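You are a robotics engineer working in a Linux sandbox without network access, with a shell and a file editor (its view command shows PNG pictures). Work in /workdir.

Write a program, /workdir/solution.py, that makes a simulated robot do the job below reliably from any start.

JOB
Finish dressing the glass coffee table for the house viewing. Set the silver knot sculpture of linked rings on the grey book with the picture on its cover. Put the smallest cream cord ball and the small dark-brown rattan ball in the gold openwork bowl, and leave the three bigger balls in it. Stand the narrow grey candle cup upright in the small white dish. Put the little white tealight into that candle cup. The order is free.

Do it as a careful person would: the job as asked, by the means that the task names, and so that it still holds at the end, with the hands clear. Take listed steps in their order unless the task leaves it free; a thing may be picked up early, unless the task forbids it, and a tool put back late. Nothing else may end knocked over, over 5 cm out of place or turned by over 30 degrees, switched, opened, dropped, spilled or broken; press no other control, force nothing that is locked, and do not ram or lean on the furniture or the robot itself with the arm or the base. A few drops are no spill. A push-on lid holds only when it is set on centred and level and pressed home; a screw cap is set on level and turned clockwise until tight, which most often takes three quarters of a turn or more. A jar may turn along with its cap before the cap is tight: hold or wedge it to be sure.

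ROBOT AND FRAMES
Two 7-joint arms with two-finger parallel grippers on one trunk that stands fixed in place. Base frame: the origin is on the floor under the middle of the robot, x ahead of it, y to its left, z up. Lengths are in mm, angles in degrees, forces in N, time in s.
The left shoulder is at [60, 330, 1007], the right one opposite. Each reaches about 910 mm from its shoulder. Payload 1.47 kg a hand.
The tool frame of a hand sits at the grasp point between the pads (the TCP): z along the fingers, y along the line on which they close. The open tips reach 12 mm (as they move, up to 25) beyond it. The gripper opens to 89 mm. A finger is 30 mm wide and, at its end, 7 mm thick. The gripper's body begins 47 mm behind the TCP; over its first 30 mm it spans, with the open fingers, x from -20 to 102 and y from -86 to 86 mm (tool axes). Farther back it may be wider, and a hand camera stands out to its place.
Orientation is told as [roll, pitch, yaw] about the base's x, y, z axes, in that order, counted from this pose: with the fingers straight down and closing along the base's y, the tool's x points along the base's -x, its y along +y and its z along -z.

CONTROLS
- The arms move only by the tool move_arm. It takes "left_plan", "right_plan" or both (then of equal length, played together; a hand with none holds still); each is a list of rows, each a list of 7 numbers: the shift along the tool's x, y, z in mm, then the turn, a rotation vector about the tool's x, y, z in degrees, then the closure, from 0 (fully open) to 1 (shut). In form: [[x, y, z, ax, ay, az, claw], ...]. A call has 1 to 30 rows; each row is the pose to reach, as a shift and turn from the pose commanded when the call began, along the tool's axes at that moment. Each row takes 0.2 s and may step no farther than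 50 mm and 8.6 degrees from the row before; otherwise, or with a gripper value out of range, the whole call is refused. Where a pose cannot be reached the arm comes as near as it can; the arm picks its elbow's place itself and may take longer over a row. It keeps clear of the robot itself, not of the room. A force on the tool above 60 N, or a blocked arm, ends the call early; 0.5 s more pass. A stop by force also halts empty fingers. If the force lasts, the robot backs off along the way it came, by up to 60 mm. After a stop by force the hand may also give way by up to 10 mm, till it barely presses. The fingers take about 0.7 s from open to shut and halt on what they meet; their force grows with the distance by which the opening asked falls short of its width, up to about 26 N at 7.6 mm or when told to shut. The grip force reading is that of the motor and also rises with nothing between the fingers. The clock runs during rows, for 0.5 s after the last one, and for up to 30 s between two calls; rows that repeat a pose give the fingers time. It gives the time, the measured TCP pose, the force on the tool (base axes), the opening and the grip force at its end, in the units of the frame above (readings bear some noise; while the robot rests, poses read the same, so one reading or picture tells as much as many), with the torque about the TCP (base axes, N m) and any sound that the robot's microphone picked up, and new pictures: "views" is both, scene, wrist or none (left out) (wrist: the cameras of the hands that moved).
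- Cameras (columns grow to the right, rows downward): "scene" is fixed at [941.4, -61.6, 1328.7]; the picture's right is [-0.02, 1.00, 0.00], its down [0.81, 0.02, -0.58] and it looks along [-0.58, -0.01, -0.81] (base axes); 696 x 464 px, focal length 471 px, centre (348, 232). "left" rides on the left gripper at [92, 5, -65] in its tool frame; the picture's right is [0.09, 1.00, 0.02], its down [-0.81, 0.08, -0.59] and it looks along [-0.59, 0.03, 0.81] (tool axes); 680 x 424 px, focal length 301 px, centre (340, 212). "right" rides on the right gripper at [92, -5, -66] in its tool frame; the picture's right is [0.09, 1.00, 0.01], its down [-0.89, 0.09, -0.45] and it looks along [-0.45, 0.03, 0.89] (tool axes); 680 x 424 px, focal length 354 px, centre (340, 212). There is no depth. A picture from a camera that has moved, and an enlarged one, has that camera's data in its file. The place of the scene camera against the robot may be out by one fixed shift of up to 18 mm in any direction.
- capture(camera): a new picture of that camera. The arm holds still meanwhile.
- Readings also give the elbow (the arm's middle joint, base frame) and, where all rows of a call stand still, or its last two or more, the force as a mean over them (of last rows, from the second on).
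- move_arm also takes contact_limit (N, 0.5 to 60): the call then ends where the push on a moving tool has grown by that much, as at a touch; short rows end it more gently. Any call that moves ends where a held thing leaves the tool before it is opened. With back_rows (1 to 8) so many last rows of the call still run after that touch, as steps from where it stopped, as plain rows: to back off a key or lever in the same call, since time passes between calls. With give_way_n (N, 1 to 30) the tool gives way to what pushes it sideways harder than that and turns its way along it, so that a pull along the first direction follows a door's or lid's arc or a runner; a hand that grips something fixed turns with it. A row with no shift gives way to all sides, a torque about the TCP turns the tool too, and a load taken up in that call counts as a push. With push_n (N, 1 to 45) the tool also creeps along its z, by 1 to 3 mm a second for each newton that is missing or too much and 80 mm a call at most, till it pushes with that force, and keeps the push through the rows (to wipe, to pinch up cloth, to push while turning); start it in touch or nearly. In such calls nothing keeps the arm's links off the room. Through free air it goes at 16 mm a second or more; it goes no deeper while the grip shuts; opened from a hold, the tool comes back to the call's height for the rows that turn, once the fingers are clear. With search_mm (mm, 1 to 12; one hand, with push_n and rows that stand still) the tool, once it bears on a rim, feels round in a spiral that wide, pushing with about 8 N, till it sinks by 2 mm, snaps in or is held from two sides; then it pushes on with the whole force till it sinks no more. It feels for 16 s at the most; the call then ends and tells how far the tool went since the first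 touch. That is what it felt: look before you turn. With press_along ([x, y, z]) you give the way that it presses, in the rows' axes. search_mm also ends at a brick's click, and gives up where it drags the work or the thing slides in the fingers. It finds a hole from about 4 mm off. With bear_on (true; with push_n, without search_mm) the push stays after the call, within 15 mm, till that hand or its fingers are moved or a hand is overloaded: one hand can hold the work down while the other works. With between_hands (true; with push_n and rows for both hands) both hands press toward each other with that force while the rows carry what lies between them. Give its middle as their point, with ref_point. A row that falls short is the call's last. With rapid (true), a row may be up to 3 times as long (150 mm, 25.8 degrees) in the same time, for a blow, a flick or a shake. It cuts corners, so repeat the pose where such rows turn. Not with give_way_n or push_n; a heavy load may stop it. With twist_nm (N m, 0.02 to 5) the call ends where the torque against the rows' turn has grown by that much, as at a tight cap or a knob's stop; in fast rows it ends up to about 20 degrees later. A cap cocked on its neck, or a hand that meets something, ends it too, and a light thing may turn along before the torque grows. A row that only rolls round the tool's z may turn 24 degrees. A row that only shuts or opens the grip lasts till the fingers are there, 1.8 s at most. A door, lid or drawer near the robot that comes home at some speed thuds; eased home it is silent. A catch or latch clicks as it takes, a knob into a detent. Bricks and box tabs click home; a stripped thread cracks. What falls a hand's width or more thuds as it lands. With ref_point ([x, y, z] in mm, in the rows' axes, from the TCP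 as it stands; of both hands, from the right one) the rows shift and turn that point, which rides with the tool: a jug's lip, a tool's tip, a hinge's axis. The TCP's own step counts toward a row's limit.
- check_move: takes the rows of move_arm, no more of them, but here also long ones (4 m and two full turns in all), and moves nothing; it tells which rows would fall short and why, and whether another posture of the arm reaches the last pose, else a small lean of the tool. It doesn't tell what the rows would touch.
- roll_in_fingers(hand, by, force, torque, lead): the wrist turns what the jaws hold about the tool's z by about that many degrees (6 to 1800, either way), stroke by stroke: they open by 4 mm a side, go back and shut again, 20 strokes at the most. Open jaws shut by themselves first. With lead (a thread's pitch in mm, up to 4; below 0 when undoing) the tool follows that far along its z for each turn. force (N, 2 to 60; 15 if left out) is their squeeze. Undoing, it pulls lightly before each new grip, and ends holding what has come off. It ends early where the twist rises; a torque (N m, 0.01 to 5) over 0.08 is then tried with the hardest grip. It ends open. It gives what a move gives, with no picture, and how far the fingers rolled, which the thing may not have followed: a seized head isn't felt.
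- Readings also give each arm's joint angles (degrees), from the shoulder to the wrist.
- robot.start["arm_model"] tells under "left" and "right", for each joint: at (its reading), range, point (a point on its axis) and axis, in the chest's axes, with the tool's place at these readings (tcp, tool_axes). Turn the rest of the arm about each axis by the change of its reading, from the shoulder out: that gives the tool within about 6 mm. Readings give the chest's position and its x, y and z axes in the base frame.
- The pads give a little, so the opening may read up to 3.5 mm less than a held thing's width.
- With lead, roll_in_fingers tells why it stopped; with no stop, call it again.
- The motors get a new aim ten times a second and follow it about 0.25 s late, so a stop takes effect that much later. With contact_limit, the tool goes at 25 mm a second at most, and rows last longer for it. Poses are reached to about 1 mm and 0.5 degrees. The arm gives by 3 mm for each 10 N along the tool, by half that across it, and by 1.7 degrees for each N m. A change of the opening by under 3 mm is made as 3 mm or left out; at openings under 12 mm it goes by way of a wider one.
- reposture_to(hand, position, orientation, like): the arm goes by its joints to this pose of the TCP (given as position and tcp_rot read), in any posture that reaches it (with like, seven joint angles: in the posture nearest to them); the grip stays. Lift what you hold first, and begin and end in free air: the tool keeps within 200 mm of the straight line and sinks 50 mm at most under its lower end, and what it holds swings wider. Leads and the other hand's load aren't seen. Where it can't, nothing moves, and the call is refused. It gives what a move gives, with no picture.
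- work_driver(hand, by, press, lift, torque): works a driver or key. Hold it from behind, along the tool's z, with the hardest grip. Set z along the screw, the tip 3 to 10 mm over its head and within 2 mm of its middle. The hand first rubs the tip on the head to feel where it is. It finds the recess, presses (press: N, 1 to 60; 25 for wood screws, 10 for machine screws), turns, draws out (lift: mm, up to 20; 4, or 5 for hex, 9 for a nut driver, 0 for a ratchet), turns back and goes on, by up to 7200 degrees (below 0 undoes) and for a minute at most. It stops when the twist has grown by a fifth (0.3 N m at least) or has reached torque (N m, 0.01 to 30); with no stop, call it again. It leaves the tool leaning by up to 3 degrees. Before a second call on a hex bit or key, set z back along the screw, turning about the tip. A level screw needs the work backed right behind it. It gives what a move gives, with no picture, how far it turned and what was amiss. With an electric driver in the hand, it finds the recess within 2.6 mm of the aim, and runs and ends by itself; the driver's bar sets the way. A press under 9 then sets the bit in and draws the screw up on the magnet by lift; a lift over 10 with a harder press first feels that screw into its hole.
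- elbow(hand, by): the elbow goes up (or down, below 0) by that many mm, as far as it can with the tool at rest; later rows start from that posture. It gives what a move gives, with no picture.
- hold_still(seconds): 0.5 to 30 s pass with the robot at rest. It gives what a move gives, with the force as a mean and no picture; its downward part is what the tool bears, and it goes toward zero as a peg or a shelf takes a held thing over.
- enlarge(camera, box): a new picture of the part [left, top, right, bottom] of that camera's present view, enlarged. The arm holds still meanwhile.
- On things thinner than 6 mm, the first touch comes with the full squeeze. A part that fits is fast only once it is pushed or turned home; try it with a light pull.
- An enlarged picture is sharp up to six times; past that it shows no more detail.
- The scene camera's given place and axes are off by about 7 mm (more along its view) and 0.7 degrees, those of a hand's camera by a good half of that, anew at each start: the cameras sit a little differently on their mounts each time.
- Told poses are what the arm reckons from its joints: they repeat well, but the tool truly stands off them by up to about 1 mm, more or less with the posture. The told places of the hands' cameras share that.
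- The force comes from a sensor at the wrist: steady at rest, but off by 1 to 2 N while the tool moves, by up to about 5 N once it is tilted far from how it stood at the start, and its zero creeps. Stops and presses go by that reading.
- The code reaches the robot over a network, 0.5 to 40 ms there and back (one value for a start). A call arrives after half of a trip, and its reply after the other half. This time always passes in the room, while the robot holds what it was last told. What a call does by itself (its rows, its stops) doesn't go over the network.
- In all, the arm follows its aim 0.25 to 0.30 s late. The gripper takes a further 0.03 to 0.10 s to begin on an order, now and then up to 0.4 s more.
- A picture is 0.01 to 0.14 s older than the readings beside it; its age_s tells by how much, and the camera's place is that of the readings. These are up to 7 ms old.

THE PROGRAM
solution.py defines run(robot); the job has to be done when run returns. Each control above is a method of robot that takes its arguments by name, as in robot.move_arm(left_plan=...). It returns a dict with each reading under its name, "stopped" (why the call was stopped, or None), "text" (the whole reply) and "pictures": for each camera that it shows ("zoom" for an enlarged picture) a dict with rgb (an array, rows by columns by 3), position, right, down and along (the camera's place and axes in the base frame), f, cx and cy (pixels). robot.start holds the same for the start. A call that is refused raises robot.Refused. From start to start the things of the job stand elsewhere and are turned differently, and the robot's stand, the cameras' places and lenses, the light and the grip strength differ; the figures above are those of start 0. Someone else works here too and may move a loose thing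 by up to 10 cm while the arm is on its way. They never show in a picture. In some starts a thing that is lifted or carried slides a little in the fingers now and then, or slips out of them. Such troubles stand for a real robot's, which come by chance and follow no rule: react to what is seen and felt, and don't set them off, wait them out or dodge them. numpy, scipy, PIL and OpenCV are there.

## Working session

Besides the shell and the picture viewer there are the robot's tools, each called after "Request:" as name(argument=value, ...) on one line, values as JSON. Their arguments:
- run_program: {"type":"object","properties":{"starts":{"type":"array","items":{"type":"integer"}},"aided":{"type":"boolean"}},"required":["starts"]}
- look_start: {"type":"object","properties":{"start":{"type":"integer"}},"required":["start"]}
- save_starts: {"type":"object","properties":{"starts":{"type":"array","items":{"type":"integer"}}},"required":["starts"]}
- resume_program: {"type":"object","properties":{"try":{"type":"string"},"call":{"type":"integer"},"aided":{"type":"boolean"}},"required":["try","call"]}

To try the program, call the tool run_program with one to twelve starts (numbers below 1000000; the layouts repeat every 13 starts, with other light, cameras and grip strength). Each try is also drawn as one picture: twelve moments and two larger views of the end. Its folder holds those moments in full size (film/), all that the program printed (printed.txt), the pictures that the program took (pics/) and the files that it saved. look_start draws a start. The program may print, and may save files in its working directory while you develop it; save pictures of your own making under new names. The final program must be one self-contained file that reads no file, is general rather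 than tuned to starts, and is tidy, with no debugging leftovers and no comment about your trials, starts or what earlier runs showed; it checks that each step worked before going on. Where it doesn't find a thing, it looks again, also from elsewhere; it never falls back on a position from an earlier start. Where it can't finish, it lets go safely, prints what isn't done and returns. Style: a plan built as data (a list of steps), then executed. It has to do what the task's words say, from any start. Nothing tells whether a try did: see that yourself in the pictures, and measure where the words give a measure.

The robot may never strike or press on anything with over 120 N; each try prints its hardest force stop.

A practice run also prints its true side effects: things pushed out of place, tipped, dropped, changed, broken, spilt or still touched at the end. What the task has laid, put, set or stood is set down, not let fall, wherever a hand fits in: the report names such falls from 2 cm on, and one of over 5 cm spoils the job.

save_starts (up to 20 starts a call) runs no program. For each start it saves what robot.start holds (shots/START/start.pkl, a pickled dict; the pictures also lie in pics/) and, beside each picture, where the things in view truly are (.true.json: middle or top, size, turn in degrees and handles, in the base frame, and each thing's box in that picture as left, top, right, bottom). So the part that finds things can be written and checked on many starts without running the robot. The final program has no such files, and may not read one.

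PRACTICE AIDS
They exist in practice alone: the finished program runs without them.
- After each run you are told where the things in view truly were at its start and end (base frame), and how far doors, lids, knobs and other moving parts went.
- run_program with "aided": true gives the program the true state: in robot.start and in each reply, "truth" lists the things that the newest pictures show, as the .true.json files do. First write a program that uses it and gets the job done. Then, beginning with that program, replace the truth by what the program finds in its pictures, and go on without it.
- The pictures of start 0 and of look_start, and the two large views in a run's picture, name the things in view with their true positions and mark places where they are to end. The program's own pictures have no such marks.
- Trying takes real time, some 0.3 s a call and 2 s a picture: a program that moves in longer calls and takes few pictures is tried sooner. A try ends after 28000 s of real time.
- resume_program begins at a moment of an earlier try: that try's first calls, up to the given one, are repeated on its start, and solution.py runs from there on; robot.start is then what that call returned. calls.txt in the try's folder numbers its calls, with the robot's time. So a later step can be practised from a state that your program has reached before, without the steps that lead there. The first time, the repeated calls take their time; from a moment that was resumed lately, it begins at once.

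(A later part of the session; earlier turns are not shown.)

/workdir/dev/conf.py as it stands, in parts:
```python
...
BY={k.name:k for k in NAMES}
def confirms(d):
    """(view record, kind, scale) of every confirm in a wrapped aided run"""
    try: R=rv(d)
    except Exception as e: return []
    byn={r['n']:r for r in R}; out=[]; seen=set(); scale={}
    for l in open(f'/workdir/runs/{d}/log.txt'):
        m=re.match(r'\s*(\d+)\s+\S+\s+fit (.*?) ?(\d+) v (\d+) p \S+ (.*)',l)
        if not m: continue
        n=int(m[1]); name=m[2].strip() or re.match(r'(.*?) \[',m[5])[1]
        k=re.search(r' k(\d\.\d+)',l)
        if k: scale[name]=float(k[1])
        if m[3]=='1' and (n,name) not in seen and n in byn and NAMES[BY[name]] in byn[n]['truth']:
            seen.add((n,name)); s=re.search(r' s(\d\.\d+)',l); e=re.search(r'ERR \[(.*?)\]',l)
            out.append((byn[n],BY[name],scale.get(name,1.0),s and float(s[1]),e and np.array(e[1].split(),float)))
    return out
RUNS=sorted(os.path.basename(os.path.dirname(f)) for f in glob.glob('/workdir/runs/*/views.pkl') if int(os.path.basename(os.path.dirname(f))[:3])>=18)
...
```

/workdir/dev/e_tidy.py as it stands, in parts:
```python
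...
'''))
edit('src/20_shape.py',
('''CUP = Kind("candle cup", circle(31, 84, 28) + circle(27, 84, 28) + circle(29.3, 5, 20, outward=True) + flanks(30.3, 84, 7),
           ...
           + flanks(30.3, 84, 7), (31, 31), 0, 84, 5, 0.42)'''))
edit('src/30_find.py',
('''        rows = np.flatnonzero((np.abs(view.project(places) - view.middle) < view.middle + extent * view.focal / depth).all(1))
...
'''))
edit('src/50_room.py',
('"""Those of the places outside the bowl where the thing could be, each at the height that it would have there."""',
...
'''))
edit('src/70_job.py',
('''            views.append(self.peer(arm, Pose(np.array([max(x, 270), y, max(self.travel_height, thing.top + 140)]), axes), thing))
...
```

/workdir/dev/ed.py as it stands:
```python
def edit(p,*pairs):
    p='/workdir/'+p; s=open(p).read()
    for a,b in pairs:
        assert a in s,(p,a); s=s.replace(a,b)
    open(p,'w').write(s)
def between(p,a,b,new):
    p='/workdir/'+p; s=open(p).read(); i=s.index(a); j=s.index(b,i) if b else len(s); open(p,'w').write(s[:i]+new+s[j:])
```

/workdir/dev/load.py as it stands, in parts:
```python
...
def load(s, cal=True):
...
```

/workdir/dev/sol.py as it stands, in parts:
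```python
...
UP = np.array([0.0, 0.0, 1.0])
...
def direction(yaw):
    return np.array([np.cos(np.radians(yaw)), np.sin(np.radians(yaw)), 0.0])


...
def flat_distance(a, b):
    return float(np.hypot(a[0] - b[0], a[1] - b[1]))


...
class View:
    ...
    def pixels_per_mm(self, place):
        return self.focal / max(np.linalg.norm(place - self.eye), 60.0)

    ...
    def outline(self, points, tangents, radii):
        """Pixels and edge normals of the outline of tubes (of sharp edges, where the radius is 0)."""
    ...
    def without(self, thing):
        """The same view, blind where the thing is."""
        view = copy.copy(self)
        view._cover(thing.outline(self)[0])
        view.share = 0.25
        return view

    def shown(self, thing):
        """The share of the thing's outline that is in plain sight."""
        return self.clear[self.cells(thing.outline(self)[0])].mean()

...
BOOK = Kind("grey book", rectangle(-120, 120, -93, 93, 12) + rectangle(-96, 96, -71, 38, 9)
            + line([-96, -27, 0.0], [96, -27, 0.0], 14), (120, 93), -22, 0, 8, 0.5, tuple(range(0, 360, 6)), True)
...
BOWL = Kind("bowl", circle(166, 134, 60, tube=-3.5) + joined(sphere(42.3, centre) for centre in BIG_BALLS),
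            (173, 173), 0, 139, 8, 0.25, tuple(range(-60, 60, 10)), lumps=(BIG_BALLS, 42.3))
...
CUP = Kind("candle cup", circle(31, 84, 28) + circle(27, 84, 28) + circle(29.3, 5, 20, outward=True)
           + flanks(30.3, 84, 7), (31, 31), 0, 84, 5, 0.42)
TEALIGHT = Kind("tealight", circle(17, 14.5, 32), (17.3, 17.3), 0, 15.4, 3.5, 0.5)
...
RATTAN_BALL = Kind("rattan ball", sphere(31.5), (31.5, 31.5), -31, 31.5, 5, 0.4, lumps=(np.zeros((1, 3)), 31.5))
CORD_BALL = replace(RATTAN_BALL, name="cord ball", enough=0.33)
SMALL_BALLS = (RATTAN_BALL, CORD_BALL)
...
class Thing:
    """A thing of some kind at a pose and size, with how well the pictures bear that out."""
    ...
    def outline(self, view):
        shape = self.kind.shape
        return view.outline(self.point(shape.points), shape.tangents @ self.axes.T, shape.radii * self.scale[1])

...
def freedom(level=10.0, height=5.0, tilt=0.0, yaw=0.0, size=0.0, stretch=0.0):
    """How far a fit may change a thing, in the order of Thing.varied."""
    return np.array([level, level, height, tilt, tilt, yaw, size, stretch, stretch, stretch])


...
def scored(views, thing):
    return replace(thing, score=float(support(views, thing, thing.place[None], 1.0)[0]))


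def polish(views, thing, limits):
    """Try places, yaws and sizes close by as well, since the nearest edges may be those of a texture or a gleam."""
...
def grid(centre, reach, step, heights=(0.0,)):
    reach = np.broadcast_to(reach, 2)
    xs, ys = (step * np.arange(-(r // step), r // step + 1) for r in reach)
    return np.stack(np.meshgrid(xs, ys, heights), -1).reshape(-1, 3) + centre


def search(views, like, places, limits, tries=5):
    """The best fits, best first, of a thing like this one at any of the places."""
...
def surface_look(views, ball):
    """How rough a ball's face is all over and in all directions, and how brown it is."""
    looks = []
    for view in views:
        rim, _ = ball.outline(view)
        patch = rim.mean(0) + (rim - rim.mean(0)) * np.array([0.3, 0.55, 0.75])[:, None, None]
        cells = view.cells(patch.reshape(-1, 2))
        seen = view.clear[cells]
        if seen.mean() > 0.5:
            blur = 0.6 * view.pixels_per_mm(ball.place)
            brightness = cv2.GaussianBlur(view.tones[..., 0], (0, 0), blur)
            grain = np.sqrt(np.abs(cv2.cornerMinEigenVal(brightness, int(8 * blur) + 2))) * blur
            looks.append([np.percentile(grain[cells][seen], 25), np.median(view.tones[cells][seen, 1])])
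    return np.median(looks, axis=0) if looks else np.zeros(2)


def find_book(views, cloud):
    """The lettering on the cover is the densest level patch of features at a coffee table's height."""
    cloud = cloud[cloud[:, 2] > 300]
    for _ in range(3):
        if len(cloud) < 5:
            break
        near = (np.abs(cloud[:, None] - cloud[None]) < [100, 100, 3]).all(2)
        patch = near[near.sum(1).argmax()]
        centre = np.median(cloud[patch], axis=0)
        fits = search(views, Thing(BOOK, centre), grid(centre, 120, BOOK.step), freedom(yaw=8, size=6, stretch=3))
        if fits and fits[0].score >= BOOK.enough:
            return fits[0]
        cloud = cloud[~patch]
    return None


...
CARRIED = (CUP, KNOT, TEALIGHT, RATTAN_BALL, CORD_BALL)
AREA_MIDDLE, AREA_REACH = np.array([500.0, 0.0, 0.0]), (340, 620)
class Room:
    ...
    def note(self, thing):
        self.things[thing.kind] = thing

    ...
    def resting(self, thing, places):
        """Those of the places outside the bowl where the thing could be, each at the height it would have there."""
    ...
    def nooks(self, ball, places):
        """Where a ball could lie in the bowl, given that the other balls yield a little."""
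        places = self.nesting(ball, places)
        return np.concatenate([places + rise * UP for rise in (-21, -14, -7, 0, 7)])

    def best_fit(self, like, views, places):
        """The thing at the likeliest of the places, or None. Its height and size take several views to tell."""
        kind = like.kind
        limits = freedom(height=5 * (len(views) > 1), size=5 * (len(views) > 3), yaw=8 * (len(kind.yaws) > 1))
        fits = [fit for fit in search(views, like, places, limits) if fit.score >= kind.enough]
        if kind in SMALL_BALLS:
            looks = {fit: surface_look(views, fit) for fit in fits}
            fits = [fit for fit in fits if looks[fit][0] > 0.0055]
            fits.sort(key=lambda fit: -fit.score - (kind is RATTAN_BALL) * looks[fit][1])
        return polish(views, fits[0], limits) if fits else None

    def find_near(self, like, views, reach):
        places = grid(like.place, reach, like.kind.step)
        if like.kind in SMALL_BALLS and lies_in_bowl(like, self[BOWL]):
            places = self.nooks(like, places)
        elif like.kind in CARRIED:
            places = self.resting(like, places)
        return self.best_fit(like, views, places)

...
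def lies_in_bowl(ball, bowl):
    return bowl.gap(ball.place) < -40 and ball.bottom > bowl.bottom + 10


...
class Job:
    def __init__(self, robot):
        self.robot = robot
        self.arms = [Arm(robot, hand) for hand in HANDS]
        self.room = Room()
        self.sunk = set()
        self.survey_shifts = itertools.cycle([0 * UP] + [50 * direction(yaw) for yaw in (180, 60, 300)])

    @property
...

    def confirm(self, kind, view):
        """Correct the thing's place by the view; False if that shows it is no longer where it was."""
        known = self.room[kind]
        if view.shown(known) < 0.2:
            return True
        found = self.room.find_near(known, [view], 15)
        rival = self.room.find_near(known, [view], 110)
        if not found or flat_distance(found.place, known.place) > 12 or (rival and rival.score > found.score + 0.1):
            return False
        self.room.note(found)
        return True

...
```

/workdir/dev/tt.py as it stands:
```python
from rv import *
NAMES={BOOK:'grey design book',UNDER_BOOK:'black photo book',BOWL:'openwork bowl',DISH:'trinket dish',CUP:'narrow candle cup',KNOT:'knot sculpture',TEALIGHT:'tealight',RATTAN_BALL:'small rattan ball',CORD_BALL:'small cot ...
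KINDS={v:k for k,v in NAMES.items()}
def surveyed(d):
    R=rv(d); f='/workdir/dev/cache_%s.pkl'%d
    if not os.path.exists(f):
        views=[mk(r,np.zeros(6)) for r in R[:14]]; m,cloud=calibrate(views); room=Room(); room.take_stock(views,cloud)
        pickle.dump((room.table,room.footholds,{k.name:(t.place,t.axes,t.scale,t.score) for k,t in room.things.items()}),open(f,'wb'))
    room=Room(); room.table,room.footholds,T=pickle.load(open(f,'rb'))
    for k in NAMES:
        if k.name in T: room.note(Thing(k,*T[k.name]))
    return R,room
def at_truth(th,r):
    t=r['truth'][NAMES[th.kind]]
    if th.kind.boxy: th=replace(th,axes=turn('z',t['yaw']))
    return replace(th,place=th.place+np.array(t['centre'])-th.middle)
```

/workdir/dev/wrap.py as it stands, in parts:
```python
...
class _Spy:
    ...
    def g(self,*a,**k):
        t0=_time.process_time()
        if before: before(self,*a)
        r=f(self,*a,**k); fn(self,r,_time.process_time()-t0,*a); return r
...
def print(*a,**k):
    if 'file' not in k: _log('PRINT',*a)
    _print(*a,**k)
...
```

```bash
cd /workdir/dev && cat > t28.py <<'EOF'
from conf import *
from multiprocessing import Pool
from collections import defaultdict
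def local(v,th):
    lim=freedom(height=0,yaw=8*(len(th.kind.yaws)>1))
    return polish([v],scored([v],th),lim)
def one(d):
    out=[]; rng=np.random.default_rng(1)
    for r,k,sc,s,e in confirms(d):
        if k in (BOOK,BOWL) : continue
        v=mk(r)
        if r['held']:
            hk=KINDS[r['held']]
            if 'centre' in r['truth'].get(r['held'],{}): v=v.without(at_truth(Thing(hk,np.zeros(3)),r))
        t=r['truth'][NAMES[k]]
        if 'centre' not in t: continue
        th=at_truth(Thing(k,np.zeros(3),scale=np.full(3,sc)),r)
        if v.shown(th)<0.2: continue
        f=local(v,th); g=lambda f: surface_look([v],f)[0] if k in SMALL_BALLS else 0
        gh=[]
        for a in rng.uniform(0,360,3):
            x=replace(th,place=th.place+rng.uniform(50,90)*direction(a))
            if v.shown(x)>=0.2: x=local(v,x); gh.append((x.score,g(x)))
        out.append((d,r['n'],k.name,bool(r['held']),f.score,flat_distance(f.place,th.place),g(f),gh))
    return out
with Pool(2) as p: D=sum(p.map(one,RUNS),[])
pickle.dump(D,open('conf.pkl','wb'))
np.set_printoptions(precision=2)
for key in sorted({x[2:4] for x in D}):
    X=[x for x in D if x[2:4]==key]; G=np.array([g for x in X for g in x[7]])
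    print(key,BY[key[0]].enough,len(X),'true',np.sort([x[4] for x in X])[:8],'| ghost p50,90,97,max',np.percentile(G[:,0],[50,90,97,100]))
    if 'ball' in key[0]: print('    grain true',np.sort([x[6]*1000 for x in X])[:8],'ghost',np.percentile(G[:,1]*1000,[50,90,97,100]))
EOF
timeout 570 python3 t28.py; cd ..; python3 - <<'EOF'
import re,glob,collections,numpy as np
S=collections.defaultdict(list)
for f in glob.glob('/workdir/runs/0[1-3]*/log.txt'):
    if int(f.split('/')[3][:3])<18: continue
    for l in open(f):
        m=re.match(r'\s*(\d+)\s+\S+\s+fit  (\d+) v (\d+) p \S+ (.*?) \[.*?\] s(\S+) .*ERR \[(.*?)\]',l)
        if m and m[2]!='1' and np.hypot(*np.array(m[6].split(),float)[:2])<10: S[m[4],m[2]].append(float(m[5]))
for k in sorted(S): print(k,len(S[k]),sorted(S[k])[:5],np.median(S[k]))
EOF
```

```text
('candle cup', False) 0.42 88 true [0.47 0.49 0.5  0.5  0.5  0.5  0.5  0.51] | ghost p50,90,97,max [0.07 0.14 0.28 0.54]
('candle cup', True) 0.42 62 true [0.45 0.45 0.46 0.46 0.47 0.47 0.47 0.48] | ghost p50,90,97,max [0.1  0.18 0.24 0.28]
('cord ball', False) 0.33 84 true [0.24 0.29 0.32 0.33 0.34 0.34 0.34 0.35] | ghost p50,90,97,max [0.12 0.21 0.27 0.34]
    grain true [14.38 19.75 21.75 21.99 22.86 23.18 23.82 24.01] ghost [10.95 14.11 15.53 17.8 ]
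('dish', False) 0.5 3 true [0.45 0.77 0.82] | ghost p50,90,97,max [0.03 0.12 0.12 0.13]
('dish', True) 0.5 70 true [0.68 0.7  0.71 0.72 0.73 0.73 0.73 0.74] | ghost p50,90,97,max [0.07 0.19 0.28 0.35]
('knot', False) 0.27 62 true [0.43 0.44 0.44 0.45 0.45 0.45 0.45 0.45] | ghost p50,90,97,max [0.02 0.07 0.09 0.15]
('rattan ball', False) 0.4 64 true [0.61 0.62 0.63 0.64 0.67 0.68 0.68 0.68] | ghost p50,90,97,max [0.13 0.22 0.28 0.32]
    grain true [16.55 20.96 22.73 24.7  25.2  26.3  26.43 27.14] ghost [10.11 14.94 17.39 20.02]
('tealight', False) 0.5 108 true [0.72 0.75 0.77 0.78 0.78 0.78 0.78 0.79] | ghost p50,90,97,max [0.12 0.23 0.27 0.4 ]
('black book', '14') 48 [0.64, 0.69, 0.69, 0.69, 0.7] 0.73
('bowl', '14') 48 [0.42, 0.42, 0.44, 0.46, 0.47] 0.51
('bowl', '3') 77 [0.51, 0.52, 0.52, 0.53, 0.53] 0.57
('candle cup', '14') 48 [0.48, 0.5, 0.59, 0.59, 0.64] 0.69
('candle cup', '3') 81 [0.55, 0.55, 0.56, 0.56, 0.56] 0.68
('cord ball', '14') 48 [0.33, 0.35, 0.47, 0.49, 0.5] 0.545
('cord ball', '3') 48 [0.46, 0.46, 0.47, 0.47, 0.47] 0.615
('dish', '14') 47 [0.55, 0.57, 0.57, 0.57, 0.58] 0.85
('dish', '3') 42 [0.67, 0.67, 0.68, 0.69, 0.71] 0.78
('grey book', '14') 16 [0.56, 0.56, 0.57, 0.58, 0.58] 0.81
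('grey book', '3') 31 [0.72, 0.74, 0.76, 0.78, 0.78] 0.85
('knot', '14') 48 [0.42, 0.42, 0.43, 0.43, 0.43] 0.46
('knot', '3') 31 [0.43, 0.43, 0.43, 0.43, 0.44] 0.47
('rattan ball', '14') 48 [0.49, 0.53, 0.53, 0.54, 0.54] 0.75
('rattan ball', '3') 31 [0.55, 0.58, 0.6, 0.6, 0.61] 0.63
('tealight', '14') 42 [0.74, 0.78, 0.79, 0.8, 0.8] 0.84
('tealight', '3') 23 [0.84, 0.86, 0.86, 0.86, 0.87] 0.88
```

```bash
cd /workdir/dev && grep -H "14 v.*cord ball.* s0\.[23]" ../runs/0[1-3]*/log.txt | cut -c1-170; grep -H "14 v.*candle cup.* s0\.\(4\|50\)" ../runs/0[1-3]*/log.txt | cut -c1-170;  grep -H "14 v.*\(dish\|grey book\).* s0\.5" ../runs/0[1-3]*/log.txt | cut -c1-170 | head -8
cat > t29.py <<'EOF'
from conf import *
from multiprocessing import Pool
def rough(v,ball):
    out=[]
    rim,_=ball.outline(v); c=rim.mean(0)
    for mm in (0.6,1.0,1.5):
        blur=mm*v.pixels_per_mm(ball.place)
        b=cv2.GaussianBlur(v.tones[...,0],(0,0),blur)
        grain=np.sqrt(np.abs(cv2.cornerMinEigenVal(b,int(8*0.6/mm*blur*(1+(mm>0.7)))+2)))*blur
        cells=v.cells((c+(rim-c)*np.array([0.3,0.55,0.75])[:,None,None]).reshape(-1,2)); seen=v.clear[cells]
        oc=v.cells((c+(rim-c)*np.array([1.25,1.45,1.7])[:,None,None]).reshape(-1,2)); os_=v.clear[oc]
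        if seen.mean()<=0.5 or not os_.any(): return None
        g=np.percentile(grain[cells][seen],25)
        out+=[g*1000,g/np.median(grain[v.clear]),g/np.median(grain[oc][os_])]
    return out
def local(v,th): return polish([v],scored([v],th),freedom(height=0))
def one(d):
    out=[]; rng=np.random.default_rng(1)
    for r,k,sc,s,e in confirms(d):
        if k is not CORD_BALL: continue
        v=mk(r); th=at_truth(Thing(k,np.zeros(3),scale=np.full(3,sc)),r)
        if v.shown(th)<0.2: continue
        f=local(v,th); q=rough(v,f)
        if q: out.append([1,f.score,*q])
        for a in rng.uniform(0,360,4):
            x=replace(th,place=th.place+rng.uniform(50,90)*direction(a))
            if v.shown(x)>=0.2:
                x=local(v,x); q=rough(v,x)
                if q: out.append([0,x.score,*q])
    return out
with Pool(2) as p: D=np.array(sum(p.map(one,RUNS),[]))
np.set_printoptions(precision=2)
T,G=D[D[:,0]==1],D[D[:,0]==0]
for i,n in enumerate(['score']+[f'{a}{m}' for m in (0.6,1,1.5) for a in ('abs','pic','ring')],1):
    print(n,np.sort(T[:,i])[[0,1,2,4,8,len(T)//2]],'| ghost',np.percentile(G[:,i],[50,90,97,100]))
EOF
timeout 570 python3 t29.py
```

```text
../runs/022_start115/log.txt:231 343.5     fit  14 v 245 p 0.1s cord ball [400.5 414.8 482.5] s0.35 k1.010 ERR [ 0.5 -0.2  2.7]
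../runs/031_start210/log.txt:126 411.7     fit  14 v 6335 p 0.3s cord ball [ 425.8 -341.5  481.8] s0.33 k0.976 ERR [-0.2 -0.5  3. ]
../runs/039_start229/log.txt:250 384.9     fit  14 v 49 p 0.2s candle cup [ 707.7 -291.2  392.6] s0.48 k0.980 ERR [ 0.7 -1.2 -1.2]
../runs/039_start229/log.txt:534 810.4     fit  14 v 49 p 0.2s candle cup [ 707.4 -291.   393.3] s0.50 k0.978 ERR [ 0.4 -1.  -0.6]
../runs/012_start52/log.txt:606 865.6     fit  14 v 49 p 0.2s dish [684.2 160.7 384. ] s0.53 k1.026 ERR [ 0.2 -0.3  0.3]
../runs/012_start52/log.txt:652 941.5     fit  14 v 49 p 0.2s dish [684.2 160.9 383.3] s0.53 k1.029 ERR [ 0.2 -0.1 -0.4]
../runs/039_start229/log.txt:801 1188.3     fit  14 v 9 p 1.6s grey book [ 510.2 -107.7  451.3] s0.57 k0.995 ERR [0.2 0.3 0.4] yaw -0
../runs/039_start229/log.txt:801 1188.3     fit  14 v 49 p 0.2s dish [ 308.3 -201.7  395.4] s0.58 k0.976 ERR [-0.7  0.3  2.1]
../runs/039_start229/log.txt:872 1295.9     fit  14 v 9 p 1.6s grey book [ 510.2 -107.9  451.1] s0.58 k0.996 ERR [0.2 0.1 0.2] yaw -0
../runs/039_start229/log.txt:872 1295.9     fit  14 v 49 p 0.2s dish [ 308.1 -201.7  395.4] s0.57 k0.975 ERR [-0.9  0.3  2.1]
../runs/039_start229/log.txt:943 1402.7     fit  14 v 49 p 0.2s dish [ 308.3 -201.9  395. ] s0.55 k0.975 ERR [-0.7  0.1  1.8]
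../runs/039_start229/log.txt:1014 1508.7     fit  14 v 9 p 1.5s grey book [ 510.2 -107.6  450.5] s0.56 k0.995 ERR [ 0.2  0.4 -0.5] yaw -0
score [0.24 0.29 0.32 0.34 0.35 0.58] | ghost [0.11 0.2  0.26 0.36]
abs0.6 [14.38 19.75 21.75 22.86 24.03 34.97] | ghost [11.13 15.04 17.76 24.25]
pic0.6 [1.68 1.73 1.8  1.83 1.97 2.41] | ghost [0.81 1.03 1.18 1.41]
ring0.6 [1.57 1.67 1.72 1.77 1.84 2.33] | ghost [0.75 0.85 0.91 1.07]
abs1 [24.23 29.7  30.36 31.61 35.92 49.63] | ghost [16.64 21.36 22.76 25.48]
pic1 [1.6  1.75 1.76 1.83 1.92 2.4 ] | ghost [0.86 1.04 1.11 1.22]
ring1 [1.47 1.52 1.62 1.67 1.76 2.28] | ghost [0.78 0.9  0.95 1.06]
abs1.5 [23.66 27.13 28.67 29.03 33.01 42.53] | ghost [17.16 21.48 23.28 27.21]
pic1.5 [1.34 1.43 1.51 1.52 1.66 2.  ] | ghost [0.84 1.01 1.11 1.3 ]
ring1.5 [1.23 1.24 1.31 1.37 1.43 1.87] | ghost [0.74 0.9  0.97 1.13]
```

```bash
cd /workdir/dev && cat > t30.py <<'EOF'
from conf import *
from multiprocessing import Pool
def ratio(views,ball):
    out=[]
    for v in views:
        rim,_=ball.outline(v); c=rim.mean(0)
        cells=v.cells((c+(rim-c)*np.array([0.3,0.55,0.75])[:,None,None]).reshape(-1,2)); seen=v.clear[cells]
        if seen.mean()<=0.5: continue
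        blur=0.6*v.pixels_per_mm(ball.place)
        b=cv2.GaussianBlur(v.tones[...,0],(0,0),blur)
        grain=np.sqrt(np.abs(cv2.cornerMinEigenVal(b,int(8*blur)+2)))*blur
        g=np.percentile(grain[cells][seen],25)
        out.append([g*1000,g/np.median(grain[v.clear]),g/np.percentile(grain[v.clear],70)])
    return np.median(out,0) if out else np.zeros(3)
def one(d):
    out=[]
    try: R,room=surveyed(d)
    except Exception as e: return []
    if not R[13]['truth']: return []
    def cands(tag,k,views,places,r):
        like=room[k]; lim=freedom(height=5,size=5*(len(views)>3))
        t=np.array(r['truth'][NAMES[k]]['centre']); got=False
        for f in search(views,like,places,lim):
            e=np.linalg.norm(f.place-t)
            if e<6 and not got: got=True; out.append((tag,k.name,'true',d,f.score,*ratio(views,f)))
            elif e>45: out.append((tag,k.name,'false',d,f.score,*ratio(views,f)))
    m={r['hand']:r['mount'] for r in R[14:30][::-1]}
    if len(m)<2: m={**{r['hand']:r['mount'] for r in R[14:][::-1]},**m}
    if len(m)==2:
        V=[mk(r,m[r['hand']]) for r in R[:14]]
        for k in SMALL_BALLS:
            pl=grid(AREA_MIDDLE+room[k].place[2]*UP,AREA_REACH,5)
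            cands('survey',k,V,room.resting(room[k],pl),R[13]); cands('surveybowl',k,V,room.nooks(room[k],pl),R[13])
    ns=[r['n'] for r in R]; done=set()
    for l in open(f'/workdir/runs/{d}/log.txt'):
        q=re.match(r'\s*(\d+)\s+\S+\s+fit  3 v \d+ p \S+ (\w+ ball) \[(.*?)\]',l)
        if not q: continue
        i=ns.index(int(q[1])); V=[mk(r) for r in R[i-2:i+1]]; k=BY[q[2]]; th=replace(room[k],place=np.array(q[3].split(),float))
        inb=lies_in_bowl(th,room[BOWL])
        if (k,inb) in done: continue
        done.add((k,inb)); room.note(th)
        pl=grid(th.place,150,5)
        if inb:
            cands('bowl3',k,V,room.nooks(th,pl),R[i])
            if k is RATTAN_BALL: cands('bowl3',CORD_BALL,V,room.nooks(room[CORD_BALL],pl),R[i])
        else: cands('table3',k,V,room.resting(th,pl),R[i])
    return out
ds=[d for d in RUNS if d[:3] in ('018','022','025','036','039')]
with Pool(2) as p: D=sum(p.map(one,ds,1),[])
pickle.dump(D,open('rough.pkl','wb'))
EOF
cat > t31.py <<'EOF'
import pickle,numpy as np
D=pickle.load(open('rough.pkl','rb')); np.set_printoptions(precision=2,suppress=True,linewidth=170)
for key in sorted({x[:3] for x in D}):
    X=np.array([x[4:] for x in D if x[:3]==key]); p=[0,10,50] if key[2]=='true' else [50,90,100]
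    print(key,len(X),'score',np.percentile(X[:,0],p),'abs',np.percentile(X[:,1],p),'r50',np.percentile(X[:,2],p),'r70',np.percentile(X[:,3],p))
EOF
OMP_NUM_THREADS=1 timeout 575 python3 t30.py; python3 t31.py
```

```text
('bowl3', 'cord ball', 'false') 195 score [0.24 0.32 0.55] abs [11.86 17.95 41.36] r50 [0.88 1.08 2.44] r70 [0.62 0.8  1.69]
('bowl3', 'cord ball', 'true') 30 score [0.52 0.58 0.65] abs [15.56 21.97 28.03] r50 [1.44 1.7  1.91] r70 [1.05 1.14 1.32]
('bowl3', 'rattan ball', 'false') 51 score [0.27 0.33 0.48] abs [12.06 23.74 40.36] r50 [0.89 1.6  2.39] r70 [0.64 1.13 1.66]
('bowl3', 'rattan ball', 'true') 30 score [0.55 0.6  0.63] abs [19.73 26.32 31.15] r50 [1.84 1.89 2.07] r70 [1.23 1.35 1.48]
('survey', 'cord ball', 'false') 124 score [0.28 0.37 0.42] abs [ 2.69  6.7  11.  ] r50 [0.3  0.83 1.81] r70 [0.22 0.64 1.28]
('survey', 'cord ball', 'true') 31 score [0.49 0.51 0.56] abs [12.41 15.57 19.91] r50 [1.51 1.83 2.34] r70 [1.2  1.32 1.73]
('survey', 'rattan ball', 'false') 115 score [0.28 0.37 0.43] abs [ 2.75  6.54 11.2 ] r50 [0.3  0.8  1.46] r70 [0.23 0.6  1.04]
('survey', 'rattan ball', 'true') 31 score [0.66 0.73 0.78] abs [14.77 16.44 21.67] r50 [1.93 2.1  2.61] r70 [1.5  1.59 1.88]
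('surveybowl', 'cord ball', 'false') 155 score [0.19 0.24 0.34] abs [12.21 18.79 25.99] r50 [1.01 1.48 2.27] r70 [0.76 1.05 1.59]
('surveybowl', 'rattan ball', 'false') 155 score [0.2  0.24 0.34] abs [11.55 17.36 31.38] r50 [1.02 1.43 2.31] r70 [0.76 1.01 1.69]
('table3', 'cord ball', 'false') 16 score [0.2  0.25 0.27] abs [ 4.05 11.32 13.81] r50 [0.3  0.87 1.06] r70 [0.24 0.7  0.85]
('table3', 'cord ball', 'true') 4 score [0.5  0.51 0.55] abs [20.54 21.4  27.78] r50 [1.95 2.   2.31] r70 [1.52 1.56 1.82]
```

```bash
cd /workdir/dev && cat > t31.py <<'EOF'
import pickle,numpy as np
D=pickle.load(open('rough.pkl','rb')); np.set_printoptions(precision=2,suppress=True,linewidth=170)
for key in sorted({x[:3] for x in D}):
    X=np.array([x[4:] for x in D if x[:3]==key]); s,a,r=X[:,0],X[:,1],X[:,2]
    P=np.sort(s*r)
    print(key,len(X),'old',((s>(0.33 if 'cord' in key[1] else 0.4))&(a>5.5)).sum(),'two',((s>0.22)&(r>1.25)).sum(),'prod',(s*r>0.5).sum(),P[:4] if key[2]=='true' else P[-8:])
EOF
python3 t31.py; cat >> t29.py <<'EOF'
print('prod',np.sort(T[:,1]*T[:,3])[:6],np.sort(G[:,1]*G[:,3])[-6:])
EOF
python3 t29.py | tail -1
```

```text
('bowl3', 'cord ball', 'false') 195 old 10 two 9 prod 6 [0.4  0.42 0.56 0.58 0.68 0.69 0.88 1.27]
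('bowl3', 'cord ball', 'true') 30 old 30 two 30 prod 30 [0.92 1.02 1.03 1.05]
('bowl3', 'rattan ball', 'false') 51 old 1 two 6 prod 5 [0.34 0.39 0.45 0.5  0.52 0.54 0.56 0.59]
('bowl3', 'rattan ball', 'true') 30 old 30 two 30 prod 30 [1.03 1.15 1.18 1.2 ]
('survey', 'cord ball', 'false') 124 old 0 two 5 prod 0 [0.27 0.27 0.29 0.29 0.3  0.3  0.35 0.5 ]
('survey', 'cord ball', 'true') 31 old 31 two 31 prod 31 [0.81 0.96 0.97 0.99]
('survey', 'rattan ball', 'false') 115 old 0 two 2 prod 0 [0.25 0.25 0.26 0.27 0.31 0.35 0.38 0.43]
('survey', 'rattan ball', 'true') 31 old 31 two 31 prod 31 [1.56 1.62 1.63 1.68]
('surveybowl', 'cord ball', 'false') 155 old 1 two 7 prod 0 [0.36 0.37 0.38 0.4  0.4  0.42 0.45 0.47]
('surveybowl', 'rattan ball', 'false') 155 old 0 two 3 prod 1 [0.34 0.35 0.36 0.4  0.42 0.42 0.47 0.51]
('table3', 'cord ball', 'false') 16 old 0 two 0 prod 0 [0.06 0.06 0.08 0.11 0.13 0.14 0.23 0.25]
('table3', 'cord ball', 'true') 4 old 4 two 4 prod 4 [1.   1.39 1.48 1.48]
prod [0.73 0.81 0.88 0.9  0.91 0.92] [0.28 0.29 0.32 0.33 0.35 0.35]
```

```bash
cd /workdir/dev && cat ed.py && cat > e12.py <<'EOF'
from ed import *
edit('30_find.py',
('''    """How rough a ball's face is all over and in all directions, and how brown it is."""''',
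 '''    """How many times rougher than the rest of the picture a ball's face is all over, and how brown it is."""'''),
('''            grain = np.sqrt(np.abs(cv2.cornerMinEigenVal(brightness, int(8 * blur) + 2))) * blur
            looks.append([np.percentile(grain[cells][seen], 25), np.median(view.tones[cells][seen, 1])])
''','''            grain = np.sqrt(np.abs(cv2.cornerMinEigenVal(brightness, int(8 * blur) + 2))) * blur
            roughness = np.percentile(grain[cells][seen], 25) / max(np.median(grain[view.clear]), 0.005)
            looks.append([roughness, np.median(view.tones[cells][seen, 1])])
'''))
edit('50_room.py',
('''            fits = [fit for fit in fits if looks[fit][0] > 0.0055]
''','''            fits = [fit for fit in fits if fit.score * looks[fit][0] > 0.5]  # a rough face makes up for a faint outline
'''))
edit('20_shape.py',('name="cord ball", enough=0.33','name="cord ball", enough=0.2'),('0, 84, 5, 0.42)','0, 84, 5, 0.37)'))
edit('70_job.py',
('''        self.sunk = set()
''','''        self.sunk = set()
        self.missed = {}
'''),
('''        rival = self.room.find_near(known, [view], 110)
''','''        rival = self.room.find_near(known, [view], 110)
        if not found and not rival:
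            return self.is_hard_to_see(known)
'''),
('''    def confirm(self, kind, view):
''','''    def is_hard_to_see(self, thing):
        """Whether a thing that a view has missed was missed before, and was then found at the very same place."""
        earlier, self.missed[thing.kind] = self.missed.get(thing.kind, thing), thing
        return earlier is not thing and flat_distance(earlier.place, thing.place) < 3

    def confirm(self, kind, view):
'''))
EOF
python3 e12.py; cd .. && sh dev/build.sh && awk 'length>120' dev/sol.py; diff <(cat dev/src_v4/*.py) dev/sol.py | head -60
```

```text
def edit(p,*pairs):
    p='/workdir/'+p; s=open(p).read()
    for a,b in pairs:
        assert a in s,(p,a); s=s.replace(a,b)
    open(p,'w').write(s)
def between(p,a,b,new):
    p='/workdir/'+p; s=open(p).read(); i=s.index(a); j=s.index(b,i) if b else len(s); open(p,'w').write(s[:i]+new+s[j:])Traceback (most recent call last):
  File "/workdir/dev/e12.py", line 2, in <module>
    edit('30_find.py',
    ~~~~^^^^^^^^^^^^^^
    ('''    """How rough a ball's face is all over and in all directions, and how brown it is."""''',
    ^^^^^^^^^^^^^^^^^^^^^^^^^^^^^^^^^^^^^^^^^^^^^^^^^^^^^^^^^^^^^^^^^^^^^^^^^^^^^^^^^^^^^^^^^^^^^^^^^
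    ...<5 lines>...
                looks.append([roughness, np.median(view.tones[cells][seen, 1])])
                ^^^^^^^^^^^^^^^^^^^^^^^^^^^^^^^^^^^^^^^^^^^^^^^^^^^^^^^^^^^^^^^^
    '''))
    ^^^^^
  File "/workdir/dev/ed.py", line 2, in edit
    p='/workdir/'+p; s=open(p).read()
                       ~~~~^^^
FileNotFoundError: [Errno 2] No such file or directory: '/workdir/30_find.py'
```

```bash
cd /workdir/dev && sed -i "s/^edit('\([0-9]\)/edit('src\/\1/" e12.py && python3 e12.py && python3 - <<'EOF'
from ed import *
edit('src/30_find.py',('int(8 * blur) + 2))) * blur\n','int(8 * blur) + 2))) + 1e-6\n'),('max(np.median(grain[view.clear]), 0.005)','np.median(grain[view.clear])'))
EOF
cd .. && sh dev/build.sh && awk 'length>120' dev/sol.py; diff <(cat dev/src_v4/*.py) dev/sol.py | head -60
cd dev; cat > t32.py <<'EOF'
from conf import *
from multiprocessing import Pool
class FakeRobot:
    start={}
def one(d):
    out=[]; rng=np.random.default_rng(2)
    C=confirms(d)
    if not C: return []
    R,room=surveyed(d); base=dict(room.things)
    for r,k,sc,s,e in C:
        if k not in (CORD_BALL,RATTAN_BALL,CUP): continue
        v=mk(r)
        if r['held'] and 'centre' in r['truth'].get(r['held'],{}): v=v.without(at_truth(Thing(KINDS[r['held']],np.zeros(3)),r))
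        now={kk:(at_truth(t,r) if 'centre' in r['truth'].get(NAMES[kk],{}) and kk in CARRIED and NAMES[kk]!=r['held'] else t) for kk,t in base.items()}
        th=now[k]
        for ghost in (0,1):
            x=replace(th,place=th.place+(rng.uniform(30,100) if ghost else 1.5)*direction(rng.uniform(0,360)))
            if v.shown(x)<0.2: continue
            job=Job(FakeRobot()); job.room=room; room.things=dict(now); room.note(x)
            ok=job.confirm(k,v)
            out.append((k.name,ghost,ok,flat_distance(room[k].place,th.place),d,r['n']))
    return out
with Pool(2) as p: D=sum(p.map(one,[d for d in RUNS if d[:3] in ('018','022','025','036','039')],1),[])
for key in sorted({x[:2] for x in D}):
    X=[x for x in D if x[:2]==key]
    print(key,len(X),'accepted',sum(x[2] for x in X),'err',np.sort([x[3] for x in X if x[2]])[-5:],[x[4:] for x in X if x[2]==bool(key[1])][:5])
EOF
OMP_NUM_THREADS=1 timeout 550 python3 t32.py
```

```text
329c329
<            + flanks(30.3, 84, 7), (31, 31), 0, 84, 5, 0.42)
---
>            + flanks(30.3, 84, 7), (31, 31), 0, 84, 5, 0.37)
334c334
< CORD_BALL = replace(RATTAN_BALL, name="cord ball", enough=0.33)
---
> CORD_BALL = replace(RATTAN_BALL, name="cord ball", enough=0.2)
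529c529
<     """How rough a ball's face is all over and in all directions, and how brown it is."""
---
>     """How many times rougher than the rest of the picture a ball's face is all over, and how brown it is."""
539,540c539,541
<             grain = np.sqrt(np.abs(cv2.cornerMinEigenVal(brightness, int(8 * blur) + 2))) * blur
<             looks.append([np.percentile(grain[cells][seen], 25), np.median(view.tones[cells][seen, 1])])
---
>             grain = np.sqrt(np.abs(cv2.cornerMinEigenVal(brightness, int(8 * blur) + 2))) + 1e-6
>             roughness = np.percentile(grain[cells][seen], 25) / np.median(grain[view.clear])
>             looks.append([roughness, np.median(view.tones[cells][seen, 1])])
774c775
<             fits = [fit for fit in fits if looks[fit][0] > 0.0055]
---
>             fits = [fit for fit in fits if fit.score * looks[fit][0] > 0.5]  # a rough face makes up for a faint outline
1015a1017
>         self.missed = {}
1080a1083,1087
>     def is_hard_to_see(self, thing):
>         """Whether a thing that a view has missed was missed before, and was then found at the very same place."""
>         earlier, self.missed[thing.kind] = self.missed.get(thing.kind, thing), thing
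>         return earlier is not thing and flat_distance(earlier.place, thing.place) < 3
> 
1087a1095,1096
>         if not found and not rival:
>             return self.is_hard_to_see(known)
('candle cup', 0) 144 accepted 144 err [2.2 2.3 2.3 2.3 2.5] []
('candle cup', 1) 143 accepted 0 err [] []
('cord ball', 0) 82 accepted 79 err [ 6.9  7.8  9.6 11.1 11.3] [('039_start229', 468), ('039_start229', 735), ('039_start229', 1161)]
('cord ball', 1) 82 accepted 0 err [] []
('rattan ball', 0) 62 accepted 62 err [2.  2.  2.2 2.2 2.3] []
('rattan ball', 1) 62 accepted 0 err [] []
```

```bash
cd /workdir && grep -H -B4 -A3 "left the tool" runs/0[1-3]*/log.txt | grep -v " fit " | cut -c1-210 | head -50; grep -H "left the tool" runs/0[23]*/printed.txt | cut -c1-150
```

```text
runs/012_start52/log.txt-449 658.6   picked w 80.7 /79.9 knot [464.7 249.1 384. ] s0.37 k1.011 ERR [ 0.7  0.1 -0.5] yaw -1
runs/012_start52/log.txt:450 659.8   stop: stopped in row 3 (left hand): the held thing left the tool; the commanded pose is now the measured one ([459.2, 248.0, 490.4], [0.0, 0.2, -0.2])
runs/012_start52/log.txt:450 659.8 PRINT set the knot on the grey book: the left arm was stopped (stopped in row 3 (left hand): the held thing left the tool; the commanded pose is now the measured one)
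runs/012_start52/log.txt-450 659.8   RELEASE [459.2 248.  490.4] spin27 lean[0. 0.] spare221 w 0.0 [459.0, 252.0, 427.0] 0
runs/012_start52/log.txt-462 675.9 CHOOSE 0.0s knot left [454.8 248.9 430. ] spin46 lean[0. 0.] spare183 cost 0.4 None
--
runs/012_start52/log.txt-474 689.7   picked w 80.4 /80.1 knot [458.7 252.8 384. ] s0.38 k1.015 ERR [ 1.7 -0.2 -0.4] yaw -2
runs/012_start52/log.txt:475 691.0   stop: stopped in row 3 (left hand): the held thing left the tool; the commanded pose is now the measured one ([455.3, 250.6, 487.5], [-0.1, -0.1, -0.1])
runs/012_start52/log.txt:475 691.0 PRINT set the knot on the grey book: the left arm was stopped (stopped in row 3 (left hand): the held thing left the tool; the commanded pose is now the measured one)
runs/012_start52/log.txt-475 691.0   RELEASE [455.3 250.6 487.5] spin46 lean[ 0. -0.] spare223 w 0.0 [454.0, 257.0, 427.0] 0
runs/012_start52/log.txt-479 698.9   !! left hand out of reach, approached as far as the arm can row 17 (row 17: joint 7 at its end (1 is at the shoulder); short by 1.0 mm and 3.0 degrees)
--
runs/012_start52/log.txt-499 721.0   picked w 81.3 /80.6 knot [454.4 259.  384. ] s0.33 k1.020 ERR [ 1.4  1.  -0.2] yaw 0
runs/012_start52/log.txt:500 722.1   stop: stopped in row 4 (left hand): the held thing left the tool; the commanded pose is now the measured one ([450.7, 255.0, 505.8], [0.0, -0.4, -0.4])
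runs/012_start52/log.txt:500 722.1 PRINT set the knot on the grey book: the left arm was stopped (stopped in row 4 (left hand): the held thing left the tool; the commanded pose is now the measured one)
runs/012_start52/log.txt-500 722.1   RELEASE [450.7 255.  505.8] spin63 lean[-0.  0.] spare238 w 8.1 [454.0, 263.0, 427.0] 0
runs/012_start52/log.txt-512 739.5 CHOOSE 0.0s knot left [452.3 257.7 430.8] spin68 lean[0. 0.] spare187 cost 0.9 None
--
runs/012_start52/log.txt-524 753.1   picked w 80.1 /79.6 knot [455.1 263.6 384. ] s0.32 k1.007 ERR [ 0.1 -1.4 -0.7] yaw -1
runs/012_start52/log.txt:525 754.4   stop: stopped in row 3 (left hand): the held thing left the tool; the commanded pose is now the measured one ([452.7, 259.8, 493.4], [0.5, 0.0, -0.3])
runs/012_start52/log.txt:525 754.4 PRINT set the knot on the grey book: the left arm was stopped (stopped in row 3 (left hand): the held thing left the tool; the commanded pose is now the measured one)
runs/012_start52/log.txt-525 754.4   RELEASE [452.7 259.8 493.4] spin68 lean[-0.  0.] spare229 w 0.0 [460.0, 277.0, 427.0] 0
runs/012_start52/log.txt-537 772.2 CHOOSE 0.0s knot left [459.6 272.9 431.7] spin83 lean[0. 0.] spare184 cost 1.4 None
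--
runs/012_start52/log.txt-549 785.7   picked w 81.3 /78.6 knot [459. 278. 384.] s0.34 k0.995 ERR [ 1.   1.  -1.2] yaw 2
runs/012_start52/log.txt:550 787.2   stop: stopped in row 4 (left hand): the held thing left the tool; the commanded pose is now the measured one ([458.0, 273.1, 507.7], [0.2, -0.1, -0.1])
runs/012_start52/log.txt:550 787.2 PRINT set the knot on the grey book: the left arm was stopped (stopped in row 4 (left hand): the held thing left the tool; the commanded pose is now the measured one)
runs/012_start52/log.txt-550 787.2   RELEASE [458.  273.1 507.7] spin84 lean[-0.  0.] spare237 w 0.0 [474.0, 404.0, 197.0] 94
runs/012_start52/log.txt-551 788.8       TRUTH moved knot sculpture [ -76.  119. -155.] -> [398.0, 523.0, 42.0] 112
runs/012_start52/log.txt-551 788.8   !! heard thud
--
runs/015_start53/log.txt-132 200.2   picked w 61.7 /62.5 25.7 candle cup [ 622.5 -177.2  387.8] s0.63 k1.008 ERR [-1.5 -1.2  0.1]
runs/015_start53/log.txt-134 203.2       TRUTH slid narrow candle cup [  0.    0.9 108. ] tilt 0 at [623.0, -177.0, 430.0] w 0.0
runs/015_start53/log.txt:134 203.2   stop: stopped in row 4 (right hand): the held thing left the tool; the commanded pose is now the measured one ([621.9, -177.7, 555.7], [-0.6, 0.2, 0.1])
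runs/015_start53/log.txt:134 203.2 PRINT stand the candle cup in the dish: the right arm was stopped (stopped in row 4 (right hand): the held thing left the tool; the commanded pose is now the measured one)
runs/015_start53/log.txt-136 205.1   RELEASE [ 621.9 -177.7  555.7] spin5 lean[ 0. -0.] spare102 w 0.0 [623.0, -177.0, 430.0] 0
runs/015_start53/log.txt-148 220.1 CHOOSE 0.0s candle cup right [ 622.  -177.4  440.7] spin5 lean[0. 0.] spare49 cost 0.0 None
--
runs/022_start115/log.txt-125 202.1   picked w 60.5 /61.4 27.6 candle cup [ 668.5 -236.4  392.9] s0.61 k0.990 ERR [-1.5  0.6  0.5]
runs/022_start115/log.txt-127 205.2       TRUTH slid narrow candle cup [  8.    1.3 103.4] tilt 0 at [678.0, -237.0, 434.0] w 0.0
runs/022_start115/log.txt:127 205.2   stop: stopped in row 5 (right hand): the held thing left the tool; the commanded pose is now the measured one ([669.8, -237.5, 556.1], [0.3, 0.3, 0.5])
runs/022_start115/log.txt:127 205.2 PRINT stand the candle cup in the dish: the right arm was stopped (stopped in row 5 (right hand): the held thing left the tool; the commanded pose is now the measured one)
runs/022_start115/log.txt-129 207.1   RELEASE [ 669.8 -237.5  556.1] spin1 lean[0. 0.] spare70 w 0.0 [678.0, -237.0, 434.0] 0
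--
runs/022_start115/log.txt-162 252.0   picked w 60.5 /61.4 27.8 candle cup [ 677.7 -237.8  393.1] s0.59 k0.990 ERR [-0.3  0.2  0.7]
runs/022_start115/log.txt-164 255.2       TRUTH slid narrow candle cup [  0.5  -7.8 116.9] tilt 0 at [677.0, -231.0, 434.0] w 0.0
runs/022_start115/log.txt:164 255.2   stop: stopped in row 5 (right hand): the held thing left the tool; the commanded pose is now the measured one ([678.2, -238.6, 568.8], [0.2, 0.0, 0.3])
runs/022_start115/log.txt:164 255.2 PRINT stand the candle cup in the dish: the right arm was stopped (stopped in row 5 (right hand): the held thing left the tool; the commanded pose is now the measured one)
runs/022_start115/log.txt-166 257.1   RELEASE [ 678.2 -238.6  568.8] spin1 lean[0. 0.] spare67 w 0.0 [677.0, -231.0, 434.0] 0
runs/022_start115/printed.txt:stand the candle cup in the dish: the right arm was stopped (stopped in row 5 (right hand): the held thing left the tool
runs/022_start115/printed.txt:stand the candle cup in the dish: the right arm was stopped (stopped in row 5 (right hand): the held thing left the tool
runs/023_start200/printed.txt:stand the candle cup in the dish: the right arm was stopped (stopped in row 5 (right hand): the held thing left the tool
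runs/023_start200/printed.txt:stand the candle cup in the dish: the right arm was stopped (stopped in row 5 (right hand): the held thing left the tool
runs/033_start212/printed.txt:put the small cord ball in the bowl: the left arm was stopped (stopped in row 5 (left hand): the held thing left the too
runs/033_start222/printed.txt:stand the candle cup in the dish: the right arm was stopped (stopped in row 4 (right hand): the held thing left the tool
runs/038_start225/printed.txt:stand the candle cup in the dish: the right arm was stopped (stopped in row 5 (right hand): the held thing left the tool
runs/038_start230/printed.txt:stand the candle cup in the dish: the right arm was stopped (stopped in row 5 (right hand): the held thing left the tool
runs/038_start232/printed.txt:stand the candle cup in the dish: the right arm was stopped (stopped in row 5 (right hand): the held thing left the tool
```

```bash
cd /workdir/dev && cat > t33.py <<'EOF'
from conf import *
from multiprocessing import Pool
def contrast(v,ball,grain):
    rim,_=ball.outline(v); c=rim.mean(0)
    def at(rs):
        cells=v.cells((c+(rim-c)*np.array(rs)[:,None,None]).reshape(-1,2)); return grain[cells][v.clear[cells]]
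    a=at([0.3,0.55,0.75]); b=at([0.5,0.75,0.9,0.95]); m=np.median(grain[v.clear])
    if len(a)<20: return 0,0,0
    return np.percentile(a,25)/m, np.percentile(b,25)/m, np.percentile(b,8)/m
def one(d):
    out=[]; rng=np.random.default_rng(2)
    for r,k,sc,s,e in confirms(d):
        if k is not CORD_BALL: continue
        v=mk(r); th=at_truth(Thing(k,np.zeros(3),scale=np.full(3,sc)),r)
        blur=0.6*v.pixels_per_mm(th.place); grain=np.sqrt(np.abs(cv2.cornerMinEigenVal(cv2.GaussianBlur(v.tones[...,0],(0,0),blur),int(8*blur)+2)))
        for rep in range(3):
            x=replace(th,place=th.place+rng.uniform(0,4)*direction(rng.uniform(0,360))); lim=freedom(height=0)
            F=search([v],x,grid(x.place,15,5),lim); P=[polish([v],f,lim) for f in F]
            C={f:contrast(v,f,grain) for f in F+P}
            c=[polish([v],F[0],lim),max(P,key=lambda f:f.score)]+[max(P,key=lambda f:f.score*C[f][i]) for i in range(3)]
            out.append([flat_distance(f.place,th.place) for f in c]+[c[2+i].score*C[c[2+i]][i] for i in range(3)])
    return out
with Pool(2) as p: D=np.array(sum(p.map(one,[d for d in RUNS if d[:3] in ('018','022','025','036','039')],1),[]))
np.set_printoptions(precision=2)
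for i,n in enumerate(['now','polish all','prod','prod wide','prod wide p8']): print(n,np.sort(D[:,i])[[-30,-15,-8,-4,-2,-1]],len(D))
for i in range(3): print(np.sort(D[:,5+i])[:6])
EOF
OMP_NUM_THREADS=1 timeout 550 python3 t33.py
```

```text
now [ 2.05  7.   10.93 11.56 13.67 20.62] 246
polish all [ 2.04  5.36  7.   10.92 10.94 11.12] 246
prod [ 2.05  4.23  7.    7.93 11.12 11.77] 246
prod wide [1.88 3.8  5.59 6.38 7.62 7.93] 246
prod wide p8 [ 1.88  3.55  4.9   6.97  7.93 10.94] 246
[0.77 0.77 0.82 0.84 0.86 0.86]
[0.58 0.61 0.67 0.68 0.68 0.7 ]
[0.4  0.42 0.43 0.44 0.45 0.48]
```

```bash
cd /workdir/dev && cat > t33.py <<'EOF'
from conf import *
from multiprocessing import Pool
def rings(v,ball,grain,rs):
    rim,_=ball.outline(v); c=rim.mean(0)
    cells=v.cells((c+(rim-c)*np.array(rs)[:,None,None]).reshape(-1,2)); g=grain[cells][v.clear[cells]]
    return g if len(g)>10 else np.ones(1)
def one(d):
    out=[]; rng=np.random.default_rng(2)
    for r,k,sc,s,e in confirms(d):
        if k is not CORD_BALL: continue
        v=mk(r); th=at_truth(Thing(k,np.zeros(3),scale=np.full(3,sc)),r)
        blur=0.6*v.pixels_per_mm(th.place); grain=np.sqrt(np.abs(cv2.cornerMinEigenVal(cv2.GaussianBlur(v.tones[...,0],(0,0),blur),int(8*blur)+2)))+1e-6
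        grain/=np.median(grain[v.clear]); G=np.clip(grain,1,2)
        con=lambda f: rings(v,f,G,[0.8,0.9,0.97]).mean()-rings(v,f,G,[1.08,1.15,1.25]).mean()
        for rep in range(3):
            x=replace(th,place=th.place+rng.uniform(0,4)*direction(rng.uniform(0,360))); lim=freedom(height=0)
            F=search([v],x,grid(x.place,15,5),lim); P=[polish([v],f,lim) for f in F]
            own=polish([v],scored([v],x),lim)
            m=max((replace(x,place=p) for p in grid(x.place,14,2)),key=con)
            c=[P[0],max(P,key=lambda f:f.score*con(f)),max([P[0],own],key=lambda f:f.score),max([P[0],own],key=lambda f:f.score-flat_distance(f.place,x.place)/100),own,m,polish([v],m,lim)]
            out.append([flat_distance(f.place,th.place) for f in c])
    return out
with Pool(2) as p: D=np.array(sum(p.map(one,[d for d in RUNS if d[:3] in ('018','022','025','036','039')],1),[]))
np.set_printoptions(precision=2)
for i,n in enumerate(['now','prod ring','with own','own+prior','own','matched','matched+polish']): print(n,np.sort(D[:,i])[[123,-30,-15,-8,-4,-2,-1]],len(D))
EOF
OMP_NUM_THREADS=1 timeout 550 python3 t33.py
```

```text
now [ 0.93  2.05  7.   10.93 11.56 13.67 20.62] 246
prod ring [0.9  1.88 3.39 4.23 4.9  5.7  6.14] 246
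with own [ 0.89  1.71  2.14  3.86  7.   10.93 10.94] 246
own+prior [0.87 1.69 2.05 3.07 6.05 7.   7.  ] 246
own [0.89 1.76 2.34 3.8  6.05 7.   7.  ] 246
matched [1.81 3.26 3.7  3.96 4.41 5.16 6.05] 246
matched+polish [0.92 1.83 3.6  6.05 6.29 6.94 7.06] 246
```

```bash
cd /workdir/dev && python3 - <<'EOF'
from ed import *
edit('src/30_find.py',('np.array([0.3, 0.55, 0.75])','np.array([0.5, 0.75, 0.9, 0.95])'),
('''def find_book(''','''def likeliest_ball(views, fits):
    """The fit that looks most like its sort of ball, or None. A rough face makes up for a faint outline."""
    merits = {}
    for fit in fits:
        roughness, brownness = surface_look(views, fit)
        if fit.score * roughness > 0.45:
            merits[fit] = fit.score * roughness + 5 * brownness * (fit.kind is RATTAN_BALL)
    return max(merits, key=merits.get, default=None)


def find_book('''))
between('src/50_room.py','            looks = {fit: surface_look','        return polish(views, fits[0]','''            return likeliest_ball(views, [polish(views, fit, limits) for fit in fits])
''')
EOF
cd .. && sh dev/build.sh && awk 'length>120' dev/sol.py; cd dev; OMP_NUM_THREADS=1 timeout 550 python3 t32.py
```

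```text
('candle cup', 0) 144 accepted 144 err [2.2 2.3 2.3 2.3 2.5] []
('candle cup', 1) 143 accepted 0 err [] []
('cord ball', 0) 82 accepted 81 err [ 6.8  6.9  7.8 11.1 11.3] [('039_start229', 1161)]
('cord ball', 1) 82 accepted 0 err [] []
('rattan ball', 0) 62 accepted 62 err [2.  2.  2.2 2.2 2.3] []
('rattan ball', 1) 62 accepted 0 err [] []
```

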